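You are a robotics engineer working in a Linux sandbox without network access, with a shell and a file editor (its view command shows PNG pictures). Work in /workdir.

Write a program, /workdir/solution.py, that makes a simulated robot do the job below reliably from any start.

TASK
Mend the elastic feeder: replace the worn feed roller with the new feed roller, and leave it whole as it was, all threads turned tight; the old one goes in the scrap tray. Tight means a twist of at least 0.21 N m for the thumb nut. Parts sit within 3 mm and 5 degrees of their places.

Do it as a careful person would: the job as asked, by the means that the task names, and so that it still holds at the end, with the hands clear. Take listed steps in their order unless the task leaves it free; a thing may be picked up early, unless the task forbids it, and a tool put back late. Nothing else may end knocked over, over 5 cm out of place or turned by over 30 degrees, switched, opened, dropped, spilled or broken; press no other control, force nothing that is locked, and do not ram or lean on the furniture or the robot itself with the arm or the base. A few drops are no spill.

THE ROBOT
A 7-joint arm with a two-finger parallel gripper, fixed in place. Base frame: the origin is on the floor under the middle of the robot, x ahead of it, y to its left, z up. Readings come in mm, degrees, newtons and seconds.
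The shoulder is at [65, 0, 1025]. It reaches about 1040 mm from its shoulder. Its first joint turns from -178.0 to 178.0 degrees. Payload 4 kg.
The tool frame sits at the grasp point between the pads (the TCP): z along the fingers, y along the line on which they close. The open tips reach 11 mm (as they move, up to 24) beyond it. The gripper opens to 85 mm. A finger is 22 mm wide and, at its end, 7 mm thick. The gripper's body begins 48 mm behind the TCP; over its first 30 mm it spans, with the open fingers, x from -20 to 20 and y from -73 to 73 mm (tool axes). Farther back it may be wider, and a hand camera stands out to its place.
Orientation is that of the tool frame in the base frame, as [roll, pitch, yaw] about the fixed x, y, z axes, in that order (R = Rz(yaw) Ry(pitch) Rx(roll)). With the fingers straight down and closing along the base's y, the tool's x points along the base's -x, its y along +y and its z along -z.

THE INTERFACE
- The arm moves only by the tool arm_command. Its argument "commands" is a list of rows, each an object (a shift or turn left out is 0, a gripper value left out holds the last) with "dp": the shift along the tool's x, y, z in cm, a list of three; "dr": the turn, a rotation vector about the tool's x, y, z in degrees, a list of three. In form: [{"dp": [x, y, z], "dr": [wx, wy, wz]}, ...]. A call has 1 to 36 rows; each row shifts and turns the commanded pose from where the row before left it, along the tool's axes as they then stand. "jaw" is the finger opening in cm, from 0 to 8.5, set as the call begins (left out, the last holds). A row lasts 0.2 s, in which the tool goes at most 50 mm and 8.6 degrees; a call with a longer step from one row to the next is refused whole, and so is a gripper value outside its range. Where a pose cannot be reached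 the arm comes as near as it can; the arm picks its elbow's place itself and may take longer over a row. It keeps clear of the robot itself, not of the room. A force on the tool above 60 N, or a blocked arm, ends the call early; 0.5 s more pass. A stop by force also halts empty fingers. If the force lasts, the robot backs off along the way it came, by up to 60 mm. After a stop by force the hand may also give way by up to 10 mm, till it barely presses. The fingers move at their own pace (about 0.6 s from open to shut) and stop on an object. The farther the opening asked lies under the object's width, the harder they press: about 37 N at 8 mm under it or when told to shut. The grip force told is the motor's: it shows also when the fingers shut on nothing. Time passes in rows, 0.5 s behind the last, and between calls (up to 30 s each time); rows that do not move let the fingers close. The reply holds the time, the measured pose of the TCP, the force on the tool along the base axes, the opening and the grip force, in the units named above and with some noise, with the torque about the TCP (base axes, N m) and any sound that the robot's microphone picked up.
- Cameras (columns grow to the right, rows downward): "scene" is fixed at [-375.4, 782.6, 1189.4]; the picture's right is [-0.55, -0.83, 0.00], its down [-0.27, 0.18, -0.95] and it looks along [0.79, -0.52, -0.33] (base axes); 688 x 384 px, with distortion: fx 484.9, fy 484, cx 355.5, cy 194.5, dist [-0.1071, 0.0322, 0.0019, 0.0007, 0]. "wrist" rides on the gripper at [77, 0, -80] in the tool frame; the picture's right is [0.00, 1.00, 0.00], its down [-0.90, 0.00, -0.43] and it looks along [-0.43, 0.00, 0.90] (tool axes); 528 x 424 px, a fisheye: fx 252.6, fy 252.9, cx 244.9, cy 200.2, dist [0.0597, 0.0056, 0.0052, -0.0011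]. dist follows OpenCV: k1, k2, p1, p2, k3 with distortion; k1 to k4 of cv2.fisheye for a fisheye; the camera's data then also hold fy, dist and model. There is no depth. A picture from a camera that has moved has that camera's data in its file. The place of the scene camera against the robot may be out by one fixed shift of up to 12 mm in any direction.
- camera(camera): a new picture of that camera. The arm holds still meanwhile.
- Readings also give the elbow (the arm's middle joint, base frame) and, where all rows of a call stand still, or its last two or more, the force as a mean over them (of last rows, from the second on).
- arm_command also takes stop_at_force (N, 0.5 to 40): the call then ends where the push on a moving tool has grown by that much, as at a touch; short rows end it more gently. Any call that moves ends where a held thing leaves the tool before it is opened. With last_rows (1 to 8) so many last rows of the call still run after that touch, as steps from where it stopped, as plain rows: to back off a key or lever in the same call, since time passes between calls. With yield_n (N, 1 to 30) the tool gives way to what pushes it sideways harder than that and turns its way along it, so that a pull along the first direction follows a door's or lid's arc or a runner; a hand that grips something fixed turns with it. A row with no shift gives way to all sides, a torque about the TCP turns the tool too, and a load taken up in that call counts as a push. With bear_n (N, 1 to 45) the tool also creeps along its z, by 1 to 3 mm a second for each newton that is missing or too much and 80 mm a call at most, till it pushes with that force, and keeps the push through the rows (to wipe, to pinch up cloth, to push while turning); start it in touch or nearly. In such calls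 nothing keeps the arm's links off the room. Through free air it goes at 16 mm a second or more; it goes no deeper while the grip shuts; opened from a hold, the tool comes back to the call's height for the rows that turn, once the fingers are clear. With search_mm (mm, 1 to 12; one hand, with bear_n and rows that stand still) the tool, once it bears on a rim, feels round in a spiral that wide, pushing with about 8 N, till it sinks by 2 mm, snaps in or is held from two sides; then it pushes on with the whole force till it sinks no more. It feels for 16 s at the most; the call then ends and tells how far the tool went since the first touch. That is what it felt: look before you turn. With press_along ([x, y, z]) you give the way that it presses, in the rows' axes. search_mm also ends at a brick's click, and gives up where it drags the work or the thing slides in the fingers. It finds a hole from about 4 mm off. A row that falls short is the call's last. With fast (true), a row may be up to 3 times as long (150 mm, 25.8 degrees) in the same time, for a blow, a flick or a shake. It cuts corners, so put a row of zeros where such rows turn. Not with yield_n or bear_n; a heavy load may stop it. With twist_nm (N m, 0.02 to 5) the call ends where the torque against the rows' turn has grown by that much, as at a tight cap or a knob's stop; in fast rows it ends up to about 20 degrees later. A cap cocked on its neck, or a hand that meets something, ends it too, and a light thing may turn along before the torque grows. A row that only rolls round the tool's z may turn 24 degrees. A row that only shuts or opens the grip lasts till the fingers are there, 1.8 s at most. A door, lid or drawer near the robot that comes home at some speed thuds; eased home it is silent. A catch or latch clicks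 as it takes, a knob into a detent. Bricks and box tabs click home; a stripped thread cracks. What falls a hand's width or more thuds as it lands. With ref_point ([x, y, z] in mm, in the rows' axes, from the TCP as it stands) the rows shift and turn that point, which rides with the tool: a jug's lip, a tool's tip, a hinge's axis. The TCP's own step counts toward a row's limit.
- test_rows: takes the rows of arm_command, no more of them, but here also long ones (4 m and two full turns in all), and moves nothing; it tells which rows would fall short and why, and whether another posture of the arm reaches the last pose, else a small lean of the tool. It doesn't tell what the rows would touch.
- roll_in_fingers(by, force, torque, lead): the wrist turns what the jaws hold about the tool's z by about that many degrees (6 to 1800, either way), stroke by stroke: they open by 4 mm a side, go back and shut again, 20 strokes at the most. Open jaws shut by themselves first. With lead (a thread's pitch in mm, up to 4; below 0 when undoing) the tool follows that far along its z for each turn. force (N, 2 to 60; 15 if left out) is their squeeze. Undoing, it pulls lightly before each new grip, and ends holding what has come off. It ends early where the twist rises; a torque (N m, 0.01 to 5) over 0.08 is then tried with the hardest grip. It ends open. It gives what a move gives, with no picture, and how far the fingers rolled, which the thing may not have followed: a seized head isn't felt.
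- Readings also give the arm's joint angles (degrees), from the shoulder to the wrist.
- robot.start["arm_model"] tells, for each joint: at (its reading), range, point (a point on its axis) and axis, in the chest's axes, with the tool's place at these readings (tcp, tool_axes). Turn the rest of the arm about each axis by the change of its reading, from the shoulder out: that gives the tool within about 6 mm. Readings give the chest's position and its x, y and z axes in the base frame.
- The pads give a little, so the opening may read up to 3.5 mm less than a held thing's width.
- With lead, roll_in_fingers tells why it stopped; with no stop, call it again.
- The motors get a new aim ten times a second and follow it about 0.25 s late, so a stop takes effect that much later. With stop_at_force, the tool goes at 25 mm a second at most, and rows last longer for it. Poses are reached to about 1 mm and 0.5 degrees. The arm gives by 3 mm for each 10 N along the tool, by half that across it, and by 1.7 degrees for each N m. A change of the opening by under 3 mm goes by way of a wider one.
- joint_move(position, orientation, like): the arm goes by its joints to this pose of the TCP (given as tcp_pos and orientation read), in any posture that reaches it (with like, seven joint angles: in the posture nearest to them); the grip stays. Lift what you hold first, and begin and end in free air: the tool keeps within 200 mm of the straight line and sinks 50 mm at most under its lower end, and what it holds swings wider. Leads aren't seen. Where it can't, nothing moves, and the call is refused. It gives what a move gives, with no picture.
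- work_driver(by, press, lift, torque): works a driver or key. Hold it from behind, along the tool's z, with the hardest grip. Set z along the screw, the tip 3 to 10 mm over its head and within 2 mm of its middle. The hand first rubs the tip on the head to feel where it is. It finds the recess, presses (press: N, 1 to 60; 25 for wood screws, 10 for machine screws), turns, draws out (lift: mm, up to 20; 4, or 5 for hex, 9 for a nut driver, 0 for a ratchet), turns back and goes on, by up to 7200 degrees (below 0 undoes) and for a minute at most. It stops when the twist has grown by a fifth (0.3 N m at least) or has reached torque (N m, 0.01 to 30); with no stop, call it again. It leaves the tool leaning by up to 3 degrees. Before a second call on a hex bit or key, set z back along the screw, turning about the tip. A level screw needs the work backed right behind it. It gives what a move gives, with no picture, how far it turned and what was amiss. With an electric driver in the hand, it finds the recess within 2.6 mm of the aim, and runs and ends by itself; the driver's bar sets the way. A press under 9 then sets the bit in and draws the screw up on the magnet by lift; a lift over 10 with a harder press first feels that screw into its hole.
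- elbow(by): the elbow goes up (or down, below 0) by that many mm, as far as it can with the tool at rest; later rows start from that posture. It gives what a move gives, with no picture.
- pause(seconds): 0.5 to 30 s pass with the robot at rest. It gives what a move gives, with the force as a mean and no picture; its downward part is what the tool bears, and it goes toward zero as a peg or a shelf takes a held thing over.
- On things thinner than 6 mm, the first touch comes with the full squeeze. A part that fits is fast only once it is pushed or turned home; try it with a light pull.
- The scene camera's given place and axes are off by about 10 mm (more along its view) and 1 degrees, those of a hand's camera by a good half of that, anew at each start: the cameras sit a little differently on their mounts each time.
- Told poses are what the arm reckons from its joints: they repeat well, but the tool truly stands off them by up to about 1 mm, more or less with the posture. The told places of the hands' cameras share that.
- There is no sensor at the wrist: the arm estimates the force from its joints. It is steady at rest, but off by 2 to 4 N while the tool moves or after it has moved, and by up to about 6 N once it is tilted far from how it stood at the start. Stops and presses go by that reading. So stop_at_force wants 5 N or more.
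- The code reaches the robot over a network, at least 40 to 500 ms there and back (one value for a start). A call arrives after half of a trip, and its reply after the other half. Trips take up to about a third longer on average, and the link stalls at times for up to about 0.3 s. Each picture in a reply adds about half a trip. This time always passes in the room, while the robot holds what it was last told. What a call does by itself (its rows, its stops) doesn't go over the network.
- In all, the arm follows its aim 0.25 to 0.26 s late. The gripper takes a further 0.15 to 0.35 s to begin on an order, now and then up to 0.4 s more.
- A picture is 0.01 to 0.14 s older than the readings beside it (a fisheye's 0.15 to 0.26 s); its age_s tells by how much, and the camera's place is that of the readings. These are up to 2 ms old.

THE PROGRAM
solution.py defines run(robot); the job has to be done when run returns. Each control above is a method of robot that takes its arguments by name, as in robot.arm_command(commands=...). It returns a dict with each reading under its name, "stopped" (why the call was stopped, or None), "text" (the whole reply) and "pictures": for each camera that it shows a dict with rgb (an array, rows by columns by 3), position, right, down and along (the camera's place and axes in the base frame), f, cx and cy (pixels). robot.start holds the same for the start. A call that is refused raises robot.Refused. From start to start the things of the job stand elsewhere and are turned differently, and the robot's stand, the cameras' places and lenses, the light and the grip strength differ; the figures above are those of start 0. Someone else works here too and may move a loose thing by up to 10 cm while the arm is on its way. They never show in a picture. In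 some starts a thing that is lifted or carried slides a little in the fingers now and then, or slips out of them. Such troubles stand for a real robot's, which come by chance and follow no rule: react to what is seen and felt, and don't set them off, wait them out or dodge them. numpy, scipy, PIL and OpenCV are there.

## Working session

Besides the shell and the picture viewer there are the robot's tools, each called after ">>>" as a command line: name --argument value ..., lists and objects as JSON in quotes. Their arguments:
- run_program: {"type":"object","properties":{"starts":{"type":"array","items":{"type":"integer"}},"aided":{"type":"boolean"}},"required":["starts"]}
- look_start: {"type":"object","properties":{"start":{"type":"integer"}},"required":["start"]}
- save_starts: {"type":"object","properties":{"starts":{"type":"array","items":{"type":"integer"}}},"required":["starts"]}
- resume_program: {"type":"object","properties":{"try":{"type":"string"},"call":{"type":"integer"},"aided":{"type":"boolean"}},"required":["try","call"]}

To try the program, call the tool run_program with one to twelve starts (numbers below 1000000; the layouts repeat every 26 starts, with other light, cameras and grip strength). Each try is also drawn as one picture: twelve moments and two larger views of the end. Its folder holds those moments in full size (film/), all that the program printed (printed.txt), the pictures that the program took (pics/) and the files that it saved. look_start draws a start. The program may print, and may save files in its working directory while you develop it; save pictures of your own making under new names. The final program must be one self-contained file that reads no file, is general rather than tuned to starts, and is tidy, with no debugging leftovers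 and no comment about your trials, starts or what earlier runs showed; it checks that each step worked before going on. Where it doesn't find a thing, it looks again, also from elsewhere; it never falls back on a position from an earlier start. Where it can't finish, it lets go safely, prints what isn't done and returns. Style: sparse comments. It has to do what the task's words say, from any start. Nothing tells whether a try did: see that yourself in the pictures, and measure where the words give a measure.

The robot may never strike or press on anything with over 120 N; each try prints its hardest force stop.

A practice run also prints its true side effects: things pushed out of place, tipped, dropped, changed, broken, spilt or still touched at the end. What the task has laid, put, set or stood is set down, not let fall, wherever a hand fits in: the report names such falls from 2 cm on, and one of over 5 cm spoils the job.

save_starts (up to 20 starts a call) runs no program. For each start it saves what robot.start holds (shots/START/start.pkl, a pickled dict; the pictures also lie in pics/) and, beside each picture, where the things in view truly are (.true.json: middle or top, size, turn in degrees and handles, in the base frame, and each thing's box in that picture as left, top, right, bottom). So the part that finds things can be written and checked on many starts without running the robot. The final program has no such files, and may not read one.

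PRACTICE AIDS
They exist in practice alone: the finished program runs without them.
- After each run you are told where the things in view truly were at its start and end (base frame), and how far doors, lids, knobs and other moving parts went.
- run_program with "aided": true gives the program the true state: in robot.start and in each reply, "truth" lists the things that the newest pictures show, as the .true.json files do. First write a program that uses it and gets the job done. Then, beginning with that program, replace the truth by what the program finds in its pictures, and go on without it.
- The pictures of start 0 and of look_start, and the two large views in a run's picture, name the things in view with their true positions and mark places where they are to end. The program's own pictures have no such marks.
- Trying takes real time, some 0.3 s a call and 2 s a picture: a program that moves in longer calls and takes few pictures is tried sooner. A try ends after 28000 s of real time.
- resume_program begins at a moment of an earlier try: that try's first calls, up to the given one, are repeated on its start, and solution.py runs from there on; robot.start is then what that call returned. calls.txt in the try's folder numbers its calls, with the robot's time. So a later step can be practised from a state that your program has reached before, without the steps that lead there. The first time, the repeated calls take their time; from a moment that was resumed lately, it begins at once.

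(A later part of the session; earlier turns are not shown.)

```bash
cd /workdir; sed -n 260,740p src/g_job.py
```

```text
    def round_holds(self, part, depth):
        """Upright grips, and slanted ones for a part that lies beside something tall."""
        kind, point, yaws = part.kind, self.feeder.place_of(part)[:3, 3], self.hand_yaws(part)
        holds = [(hand(point + UP * depth, yaw), pose(UP * depth) @ DOWN) for yaw in yaws]
        if part.rise is not None or part.tilt:
            return holds
        crowding = partial(self.bench.crowding, self.bench.room(self.obstacles(part)), point[None], discs=SLANTED_HAND)
        grasp = DOWN @ pose(-UP * finger_reach(kind.width)) @ pose(turn=(0, -SLANT, 0)) @ pose(-UP * (kind.bite + 4))
        slanted = [(within_reach(upright(point, yaw) @ inv(grasp)), grasp) for yaw in sorted(yaws, key=crowding)[:4]]
        tall = any(gap(old[:3, 3], point) < 12 and old[2, 3] > point[2] + 70 for old in self.tools_at(Blocked))
        return slanted + holds if tall else holds + slanted

    def plate_holds(self, plate, depth):
        """Grips across a loose plate, from its middle to its ends."""
        kind, place, yaw = plate.kind, plate.place, self.hand_yaws(plate)[0]
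        offsets = (80, 60, 40, 20) if self.tools_at(Blocked) else (20, 40, 60, 80)
        for along in (0, *np.ravel([(-offset, offset) for offset in offsets])):
            sides = apply(place, np.array([(along, side * kind.width / 2, kind.height / 2) for side in (-1, 1)]))
            point = np.r_[sides.mean(0)[:2], max(sides[:, 2].min() - kind.height / 2, self.bench.level)]
            yield hand(point + UP * depth, yaw), pose(((place[:3, 3] - point) @ heading(yaw), 0, depth)) @ DOWN

    def holds(self, part):
        """Ways to grip the part, as the tool's pose and the part's pose in the tool; the best first, those blocked last."""
        kind = part.kind
        depth = min(kind.depth, kind.height / 2 - 3 + finger_reach(kind.width)) if part.tilt else kind.depth
        holds = self.round_holds if kind.round or part.rise is not None else self.plate_holds
        return sorted(holds(part, depth), key=lambda hold: self.is_blocked(hold[0]))

    def roomy_hold(self, part, *without):
        """The best grip, not yet found blocked, that has room for the fingers."""
        bodies = self.feeder.bodies(self.feeder.pose) + [(other.place, other.kind.solids) for other in self.loose(part, *without)]
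        return next((hold for hold in self.holds(part)
                     if not self.is_blocked(hold[0]) and admits(bodies, hold[0], part.kind.width + 14)), None)

    def hindrance(self, part):
        """A loose part that can be picked up and has to go, alone or with another, to make room round this one."""
        near = [other for other in self.loose(part, self.tray) if not (other.tilt or self.is_scrapped(other))
                and gap(other.place[:3, 3], part.place[:3, 3]) < (other.kind.length + part.kind.length) / 2 + 40]
        return next((other for others in chain(combinations(near, 1), combinations(near, 2))
                     if self.roomy_hold(part, *others) for other in others if self.roomy_hold(other)), None)

    def gain_hold(self, part):
        """A grip for the part; None after a move that makes room for one."""
        hold = self.holds(part)[0] if part.rise is not None else self.roomy_hold(part)
        if hold is None:
            other, self.nudges = self.hindrance(part), self.nudges + 1
            if other and self.nudges % 4:
                self.locate(other)
                self.pick(other, self.roomy_hold(other) or self.holds(other)[0])
                return self.park(other, extent(part.kind, part.place, 25))
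            if not part.kind.round:
                beside = gap(part.place[:3, 3], self.feeder.pose[:3, 3]) < 140
                if beside and (self.nudges % 2 or part.tilt > 35):
                    return self.shove(part)
                if part.tilt <= 35:
                    return self.draw_out(part)
            hold = self.holds(part)[0]
        if part.tilt > ASKEW and abs(hold[1][0, 3]) > 30 and hold[0][2, 3] < self.bench.level + 45:
            return self.drag(part, hold[0])
        return hold

    def shove(self, plate):
        """Pushes a plate that lies against the feeder along it, with shut fingers, till one end stands out."""
        arm, frame, options = self.arm, self.feeder.pose, []
        crowding = partial(self.bench.crowding, self.bench.room(self.obstacles(plate)[2:]))
        for u, v, _ in apply(inv(frame) @ plate.place, np.array([(-95, 0, 4), (95, 0, 4)])):
            least, tips = (45, 18) if abs(v) < 58 else (70, 2)
            side, v = np.sign(u), np.copysign(max(abs(v), least), v)
            start, end, out = (apply(frame, np.array([x, v, tips + finger_reach(0)])) for x in (u + side * 28, side * 55, -side * 135))
            yaw, shoved = within_wrist(start, yaw_of(frame) + np.copysign(90, v)), plate.place[:3, 3] + 0.7 * (end - start)
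            cost = (crowding(start[None], yaw, hand_discs(0)) + crowding(out[None], yaw_of(plate.place), hand_discs(plate.kind.width))
                    + 100 * max(80 - self.bench.inset(shoved), 0) ** 2 + 1e6 * self.is_blocked(hand(start, yaw))
                    + 10 * max(gap(start, SHOULDER) - REACH, gap(out, SHOULDER) - REACH, 0) + abs(u))
            options.append(((start, end, yaw), -cost[0]))
        (start, end, yaw), self.wary = best_of(options)[0], True
        self.travel(start, yaw, jaw=0)
        self.reach_down(hand(start, yaw))
        arm.go(hand(end, yaw), step=5, stop_at_force=15)
        plate.place = pose((arm.aim[:3, 3] - start) * 0.7) @ plate.place
        arm.go(pose((start - end) * 0.2) @ arm.aim)
        self.rise()

    def way_out(self, plate, yaw):
        """A short shift, not toward the feeder, to where the plate and a hand at this yaw have room."""
        middle, across = plate.place[:3, 3], heading(yaw + 90)
        shifts = ground_grid((0, 0), 100, 10).reshape(-1, 3)
        shifts = shifts[(shifts @ across * (across @ (middle - self.feeder.pose[:3, 3])) >= 0) & (norm(shifts, axis=1) > 15)]
        crowding = self.bench.crowding(self.bench.room(self.obstacles(plate)), middle + shifts, yaw,
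                                       hand_discs(plate.kind.width) + part_discs(plate.kind))
        brink = np.maximum(70 - self.bench.inset(middle + shifts), 0)
        return shifts[np.argmin(norm(shifts, axis=1) + 0.02 * crowding + brink ** 2)]

    def draw_out(self, plate):
        """Presses on a plate that is hemmed in, with shut fingers, and draws it to where there is room."""
        top = apply(plate.place, UP * plate.kind.height) + UP * finger_reach(0)
        shift, room = self.way_out(plate, self.hand_yaws(plate)[0]), self.bench.room(self.obstacles(plate))
        yaw = min((within_wrist(top, yaw_of(plate.place) + turn) for turn in range(0, 360, 90)),
                  key=lambda to: self.bench.crowding(room, np.array([top, top + shift]), to, hand_discs(0)).sum()
                  + 1e6 * self.is_blocked(hand(top, to)))
        self.travel(top, yaw, jaw=0)
        self.reach_down(hand(top + UP * 10, yaw))
        self.lower(hand(top - UP * 4, yaw))
        self.arm.wipe(1.2 * shift, 12)
        plate.place, self.wary = pose(shift) @ plate.place, True
        self.rise()

    def drag(self, plate, tool):
        """Takes a plate that leans on the feeder by its end and draws it clear, so that it lies flat."""
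        arm, kind, shift = self.arm, plate.kind, self.way_out(plate, yaw_of(tool))
        self.travel(tool[:3, 3], yaw_of(tool), jaw=(kind.width + 14) / 10)
        self.reach_down(tool)
        arm.jaws(max(kind.width * np.cos(np.radians(plate.tilt)) - 2, 4))
        arm.go(hand(tool[:3, 3] + shift + UP, yaw_of(tool)), step=5, stop_at_force=14)
        plate.place, self.wary = pose((arm.aim - tool)[:3, 3]) @ plate.place, True
        self.release(kind.width)

    def pick(self, part, hold):
        arm, kind, place, (tool, grasp) = self.arm, part.kind, self.feeder.place_of(part), hold
        on_feeder, leaning = len(self.feeder.shelves(place[:3, 3])) > 1, tilt_of(grasp) > 1
        by_its_end = not kind.round and abs(grasp[0, 3]) > 10
        high = within_reach(raised(tool, self.bench.level + HIGH - tool[2, 3]))
        if part.rise is not None and kind is NUT:
            self.unscrew(part)
        else:
            self.travel(tool[:3, 3], yaw_of(tool), leaning * (high[2, 3] - self.carry_level()), jaw=(kind.width + 14) / 10)
            if leaning:
                arm.move(high)
            self.reach_down(tool)
            if by_its_end or leaning:
                part.tilt = max(part.tilt, ASKEW)
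            elif not (kind.round or on_feeder or self.wary) and self.recognise(arm.look(), part) is None:
                raise Mishap('it has been moved')
            arm.grip(kind.width, part.tilt > 0 or (self.wary and part.rise is None))
            if abs(arm.width - kind.width) > 4 and (kind.round or not part.tilt):
                part.tilt = ASKEW
        self.held, self.grasp, part.rise, part.place = part, grasp, None, place
        if leaning:
            arm.go(high, step=15)
        if not (self.rise(step=5, stop_at_force=14) if on_feeder else self.rise(step=15)):
            raise Mishap('it does not come off')

    def tool_for(self, point, yaw):
        """The tool's pose that stands the held part on the point, turned to yaw."""
        return hand(point, yaw) @ DOWN @ inv(self.grasp)

    def lower(self, tool, force=5):
        """Straight down till something is touched; gives the height left to the tool pose given."""
        self.arm.go(raised(self.arm.aim, tool[2, 3] - 4 - self.arm.aim[2, 3]), step=2.5, stop_at_force=force)
        return self.arm.tool[2, 3] - tool[2, 3]

    def open_round(self, width):
        self.held = self.arm.holding = None
        self.arm.go(raised(self.arm.aim, 0.5), wait=4, jaw=(width + 14) / 10)

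    def release(self, width):
        self.open_round(width)
        self.rise()

    def set_down(self, point, yaw):
        """Lowers the held part onto the point, as last seen in the fingers; False where something is in the way."""
        arm, part = self.arm, self.held
        tool = self.tool_for(point, yaw + yaw_of(DOWN @ self.grasp))
        slack = max(part.kind.length / 2 * abs(np.sin(np.radians(part.tilt))), 12) if part.tilt else 0
        if tilt_of(tool) > 1 or gap(tool[:3, 3], arm.aim[:3, 3]) > 6:
            arm.move(hand(np.r_[tool[:2, 3], arm.aim[2, 3]], yaw), rest=0)
        if not arm.go(raised(tool, 10 + slack), step=5, stop_at_force=9) or self.lower(tool) > 7 + slack:
            self.rise()
            return False
        place = arm.tool @ self.grasp
        part.place, part.hand_yaw = upright(np.r_[place[:2, 3], point[2]], yaw_of(place)), yaw
        return True

    def quarter_turn(self, part, on_edge):
        """Takes a new grip on the part between the fingers and tips it over about the line on which they close."""
        arm, kind = self.arm, part.kind
        before, after = (kind.width / 2, kind.height / 2)[::1 if on_edge else -1]
        hold = DOWN @ pose((4 if on_edge else -4, 0, 4 - finger_reach(kind.width)))

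        def tool(height, lean):
            return upright(part.place[:3, 3] + UP * height, part.hand_yaw) @ pose(turn=(0, lean, 0)) @ hold

        def lean(height, to):
            start = -np.degrees(np.arcsin(arm.aim[2, 0]))
            for angle in np.linspace(start, to, int(abs(to - start) / 25) + 2)[1:]:
                arm.lift_elbow()
                arm.move(tool(height, angle), stop_at_force=20)

        self.open_round(kind.width)
        arm.go(raised(arm.aim, 5))
        lean(before + 6, LEANS[0])
        self.reach_down(tool(before + 0.5, LEANS[0]))
        arm.grip(kind.width)
        arm.go(tool(kind.width / 2 + 12, LEANS[0]), step=10)
        lean(kind.width / 2 + 12, LEANS[1])
        self.lower(tool(after, LEANS[1]))

    def topple(self, plate):
        """Lets go of a plate that stands on its long edge and tips it over with a finger."""
        self.open_round(plate.kind.width)
        self.arm.go(raised(self.arm.aim, self.bench.level + 38 + finger_reach(self.arm.width) - self.arm.aim[2, 3]), step=10)
        self.arm.go(self.arm.aim @ pose((0, 48, 0)), step=5, stop_at_force=10)

    def parking_spot(self, part, leans, keep_free):
        near, yaw, things = self.feeder.pose, self.work_yaw(), [*self.obstacles(part), *keep_free]
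        for plate in (self.feeder.top, self.feeder.bearing):
            if plate.seated and part.kind.round and not leans:
                kept = self.bench.spot(plate.kind, things, near, yaw)
                things += [extent(plate.kind, kept), (kept, 14, 48, 8)]
        return self.bench.spot(part.kind, things, near, yaw, leans)

    def park(self, part, *keep_free):
        """Lays the held part on the bench, flat and the right way up."""
        turns = round(part.tilt / 90) if part.kind.round else 0
        if part.tilt and part.laid is not None and gap(part.laid[:3, 3], part.place[:3, 3]) < 40:
            self.bench.mark(extent(part.kind, part.laid, 10), False)    # it did not come to lie flat there
        for _ in range(3):
            spot = self.parking_spot(part, LEANS if turns else (), keep_free)
            self.travel(spot[:3, 3], yaw_of(spot))
            self.look()
            if self.set_down(spot[:3, 3], yaw_of(spot)):
                part.tilt, part.laid = 0.0, spot
                for left in range(turns, 0, -1):
                    self.quarter_turn(part, left == 1)
                if not part.kind.round and self.arm.width < 30:
                    self.topple(part)
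                return self.release(part.kind.width)
            self.bench.mark(extent(part.kind, spot, 15), False)
        raise Mishap('there is no free place for it')

    def is_parked(self, part):
        return part.rise is None and not part.tilt and part.place[2, 3] < self.bench.level + 6

    def scrap(self, part):
        self.locate(self.tray)
        point, yaw = self.tray.place[:3, 3] + UP * 4, self.hand_yaws(self.tray)[0]
        self.travel(point, yaw)
        if not self.set_down(point, yaw):
            raise Mishap('it does not go down into the tray')
        self.release(part.kind.width)

    def is_over_tray(self, point, extra):
        return (np.abs(apply(inv(self.tray.place), point)[:2]) < np.array([TRAY.length, TRAY.width]) / 2 + extra).all()

    def is_scrapped(self, part):
        return part.rise is None and self.is_over_tray(part.place[:3, 3], -15)

    def is_seen_scrapped(self, part):
        if self.is_scrapped(part):
            self.locate(self.tray)
        return self.is_scrapped(part)

    def detour(self, aside):
        """The cost of carrying a part to this side of the feeder, which is high near the bench's edge."""
        point = apply(self.feeder.pose, np.array([0, aside, 0]))
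        return gap(point, self.arm.aim[:3, 3]) + 10 * max(70 - self.bench.inset(point), 0)

    def insert(self, part):
        arm, feeder, kind = self.arm, self.feeder, part.kind
        rest = NUT_FREE if kind is NUT else 0.0
        for _ in range(3):
            if kind.round:
                self.watch_feeder(part.seat[0, 3])
            else:
                self.watch_feeder(0, min((-115, 115), key=self.detour))
                self.travel(feeder.pose[:3, 3], self.work_yaw())
                self.look()
            seat, yaw = feeder.pose @ part.seat, self.work_yaw() + yaw_of(DOWN @ self.grasp)
            tool = self.tool_for(seat[:3, 3] + UP * rest, yaw + (wrap(yaw_of(seat) - yaw, kind.pitch) if kind.pitch else 0))
            arm.move(raised(tool, CLEAR - 6 - part.seat[2, 3] - rest))
            left = self.lower(tool)
            for _ in range(2):
                if left > 4.5:
                    arm.feel_down()
                    left = arm.tool[2, 3] - tool[2, 3]
                    left = self.lower(tool) if left > 4.5 else left
            if left <= 4.5:
                part.rise = rest
                self.release(kind.width)
                return
            self.rise(step=5, stop_at_force=14)
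        raise Mishap('it does not go on')

    # -- the nuts

    def reach_nut(self, nut, wrist):
        """Open fingers round the nut, with the last joint at this angle."""
        point = self.feeder.place_of(nut)[:3, 3]
        self.travel(point, self.work_yaw())
        self.arm.roll(self.arm.wrist - wrist)
        self.arm.move(hand(np.r_[point[:2], self.arm.aim[2, 3]], yaw_of(self.arm.aim)), rest=0)
        self.reach_down(hand(point + UP * NUT.depth, yaw_of(self.arm.aim)))

    def unscrew(self, nut):
        """Ends holding the nut, just above its post."""
        arm, rise = self.arm, nut.rise
        self.reach_nut(nut, -STROKE / 2)
        for stroke in range(11):
            arm.roll(-STROKE, -LEAD * STROKE / 360, jaw=2.6 if stroke else 2.0)
            rise += LEAD * STROKE / 360
            nut.rise = min(rise, NUT_FREE)
            if rise > NUT_FREE:
                here = arm.aim
                arm.grip(NUT.width)
                if arm.go(raised(here, 12), step=2, stop_at_force=6):
                    return
                arm.go(here)
                arm.holding = None
            arm.roll(STROKE, jaw=3.8)
        raise Mishap('it does not come off its thread')

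    def screw(self, nut):
        """Runs the nut down in long strokes and tightens it; tells whether the twist was reached."""
        arm = self.arm
        nut.rise = NUT_FREE if nut.rise > NUT_FREE - 2 else nut.rise
        self.reach_nut(nut, STROKE / 2)
        for _ in range(int(nut.rise * 360 / STROKE / LEAD)):
            arm.roll(STROKE, LEAD * STROKE / 360, jaw=2.6, twist_nm=0.35)
            stopped = arm.stopped
            arm.roll(arm.wrist - STROKE / 2, jaw=3.8)
            if stopped:
                break
        tight = any(arm.tighten(NUT_TORQUE, LEAD) for _ in range(4))
        nut.rise = 0.0
        self.release(NUT.width)
        return tight

    # -- the feeder as a whole

    def slide_feeder(self, shift):
        arm, feeder = self.arm, self.feeder
        along, tips, width = (BESIDE_WHEEL, 52, 52) if feeder.bearing.seated else (20.5, 30, 40)
        self.watch_feeder(along)
        tool = hand(apply(feeder.pose, np.array([along, 0, tips + finger_reach(width)])), self.work_yaw())
        self.travel(tool[:3, 3], self.work_yaw(), jaw=(width + 14) / 10)
        self.reach_down(tool)
        arm.grip(width)
        before = feeder.pose
        arm.go(pose(shift * (1 + DRAG / norm(shift))) @ tool, step=4, rest=2, stop_at_force=40)
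        moved = pose((arm.tool - tool)[:3, 3] * (1, 1, 0))
        feeder.pose = moved @ before
        arm.go(moved @ tool, step=4)
        self.release(width)
        self.watch_feeder(along)
        self.pulled += (feeder.pose - before)[:3, 3]

    def bring_near(self):
        """Slides the feeder closer where a nut is too far off for the fingers to stand straight over it."""
        posts = [(self.feeder.pose @ nut.seat)[:3, 3] for nut in self.feeder.nuts]
        if max(gap(post, SHOULDER) for post in posts) > REACH:
            shifts = ground_grid((0, 0), 140, 4).reshape(-1, 3)
            far = np.max([norm((post + shifts - SHOULDER)[:, :2], axis=1) for post in posts], 0)
            crowding = self.bench.crowding(self.bench.room(self.obstacles()[2:]), self.feeder.pose[:3, 3] + shifts,
                                           yaw_of(self.feeder.pose), part_discs(BASE))
            self.slide_feeder(shifts[np.argmin(norm(shifts, axis=1) + 0.1 * crowding + 1e6 * (far > REACH - 8))])

    # -- the steps

    def recover(self):
        """Ends with the hand empty, at carrying height."""
        arm, part = self.arm, self.held
        if part and arm.holding is None:
            part.place = upright(np.r_[arm.tool[:2, 3], self.bench.level], yaw_of(arm.tool))
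            part.tilt, part.fell = 0.0, True
        elif part and self.rise(step=5, stop_at_force=20):
            return self.park(part)
        elif part:
            self.lower(raised(arm.aim, self.bench.level + part.kind.depth - arm.aim[2, 3]))
        self.release(min(max(arm.width, part.kind.width if part else 0), 66))

    def repeat(self, name, step):
        """Tries a step, which tells whether it finds the work done, till it does."""
        mishap, self.wary, self.mishaps, self.nudges = None, False, [], 0
        for _ in range(TRIES):
            try:
                if mishap:
                    self.recover()
                    mishap = None
                if step():
                    return
            except Mishap as error:
                mishap, self.wary = error, True
                self.mishaps.append((error, self.arm.tool))
                print(f'{name}: {mishap}; trying again')
        raise Failed(f'the {name} cannot be brought to its place')

    def transfer(self, part, put, done):
        def step():
            self.bring_near()
            self.locate(part)
            fell, part.fell = part.fell, False
            if done(part) and (put == self.park or not fell):
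                return True
            hold = self.gain_hold(part)
            if hold:
                self.pick(part, hold)
                (self.park if part.tilt else put)(part)

        self.repeat(part.name, step)

    def fasten(self, nut):
        tight = False

        def step():
            nonlocal tight
            if tight:
                self.locate(nut)
                if nut.seated:
                    return True
                tight = False
                if nut.rise is not None:
                    self.pick(nut, self.holds(nut)[0])
                    self.insert(nut)
            self.transfer(nut, self.insert, lambda part: part.rise is not None and part.rise < NUT_FREE + 3.5)
            tight = self.screw(nut)

        self.repeat(nut.name, step)

    def put_back(self):
        for _ in range(3):
            if norm(self.pulled) > 2:
                self.slide_feeder(-self.pulled)
        return norm(self.pulled) < 12

    def prepare(self):
        arm, feeder = self.arm, self.feeder
        arm.jaws(0)
        middle = mat_azimuth(self.robot.start)
        wide = find_feeder(arm, feeder, middle)
        close = calibrate(arm, feeder)
        for view in wide:
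            view.camera = view.tool @ arm.mount
        self.across, self.bench = along_feeder(feeder), Bench(feeder.pose[:3, 3], wide + close)
        self.bench.mark(extent(BASE, feeder.pose, 10), True)
        for part in (self.tray, feeder.new):
            for sweep in (None, *SWEEPS):
                wide += survey(arm, middle, *sweep) if sweep else []
                part.place = next(self.seek(part, wide), None)
                if part.place is not None:
                    break
            else:
                raise Failed(f'the {part.name} is not to be found')
            self.bench.mark(extent(part.kind, part.place, 10), True)
        self.locate(feeder.new)

    def steps(self):
        feeder = self.feeder
        steps = [('find the feeder, the new roller and the tray', self.prepare)]
        steps += [(f'take off the {part.name}', partial(self.transfer, part, self.park, self.is_parked))
                  for part in feeder.stack]
        steps += [('put the worn roller in the tray', partial(self.transfer, feeder.worn, self.scrap, self.is_seen_scrapped))]
        for part in (feeder.new, *reversed(feeder.stack)):
            fit = partial(self.transfer, part, self.insert, lambda part: part.seated)
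            steps += [(f'fit the {part.name}', partial(self.fasten, part) if part.kind is NUT else fit)]
        return steps + [('put the feeder back in its place', partial(self.repeat, 'feeder', self.put_back))]

    def withdraw(self):
        arm = self.arm
        if self.bench is not None and (self.held or arm.aim[2, 3] < self.carry_level() - 5):
            self.recover()
        arm.go(hand(np.r_[arm.aim[:2, 3], max(arm.aim[2, 3], SHOULDER[2] - 60)], yaw_of(arm.aim)), jaw=8.5)


def run(robot):
    job = Job(robot)
    steps = job.steps()
    try:
        while steps:
            steps[0][1]()
            steps.pop(0)
    except (Failed, Mishap, robot.Refused) as error:
        print(f'Stopped: {error}. Not done:', '; '.join(name for name, _ in steps))
    try:
        job.withdraw()
    except (Failed, Mishap, robot.Refused) as error:
        print(f'The hand could not be drawn back: {error}')
    if not steps:
        print('The feeder is mended.')
```

```bash
cd /workdir; grep -n "def tighten" -A16 solution.py; grep -n "roll_in" runs/079_start1103/calls.txt | cut -c1-420; for d in runs/079_start*; do echo "$d: $(grep -c roll_in $d/calls.txt) tighten calls; same file: $(cmp -s $d/solution.py solution.py && echo yes || echo no)"; done; cat runs/079_start1103/printed.txt
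```

```text
939:    def tighten(self, torque, lead):
940-        self.note(self.robot.roll_in_fingers(by=720, force=15, torque=torque, lead=lead), True)
941-        return 'rose to the torque' in self.stopped
942-
943-
944-# ---------------------------------------------------------------- getting to know the bench
945-
946-USUAL_BENCH = 700.0     # only where the search for the bench's height begins
947-SWEEPS = (((-28, 0, 28), 14), ((-40, -13, 13, 40), 0), ((-75, -50, 50, 75), 7))     # directions and the hand's lean
948-BESIDE_WHEEL = 32.0     # along the top plate, where the fingers have room
949-
950-
951-def mat_azimuth(start):
952-    """The direction of the mat's near part, from the first pictures."""
953-    views = [View(picture, camera_pose(picture), tool_pose(start) if name == 'wrist' else None)
954-             for name, picture in start['pictures'].items()]
955-    grid = ground_grid(SHOULDER, 750, 10) + UP * USUAL_BENCH
397:397 974.9 s roll_in_fingers
432:432 1115.9 s roll_in_fingers
runs/079_start1022: 2 tighten calls; same file: yes
runs/079_start1049: 2 tighten calls; same file: yes
runs/079_start1076: 2 tighten calls; same file: yes
runs/079_start1103: 2 tighten calls; same file: yes
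runs/079_start806: 2 tighten calls; same file: yes
runs/079_start833: 2 tighten calls; same file: yes
runs/079_start860: 2 tighten calls; same file: yes
runs/079_start887: 2 tighten calls; same file: yes
runs/079_start914: 2 tighten calls; same file: yes
runs/079_start941: 2 tighten calls; same file: yes
runs/079_start968: 2 tighten calls; same file: yes
runs/079_start995: 3 tighten calls; same file: yes
worn feed roller: it slipped from the fingers; trying again
top plate: it slipped from the fingers; trying again
top plate: it slipped from the fingers; trying again
The feeder is mended.
```

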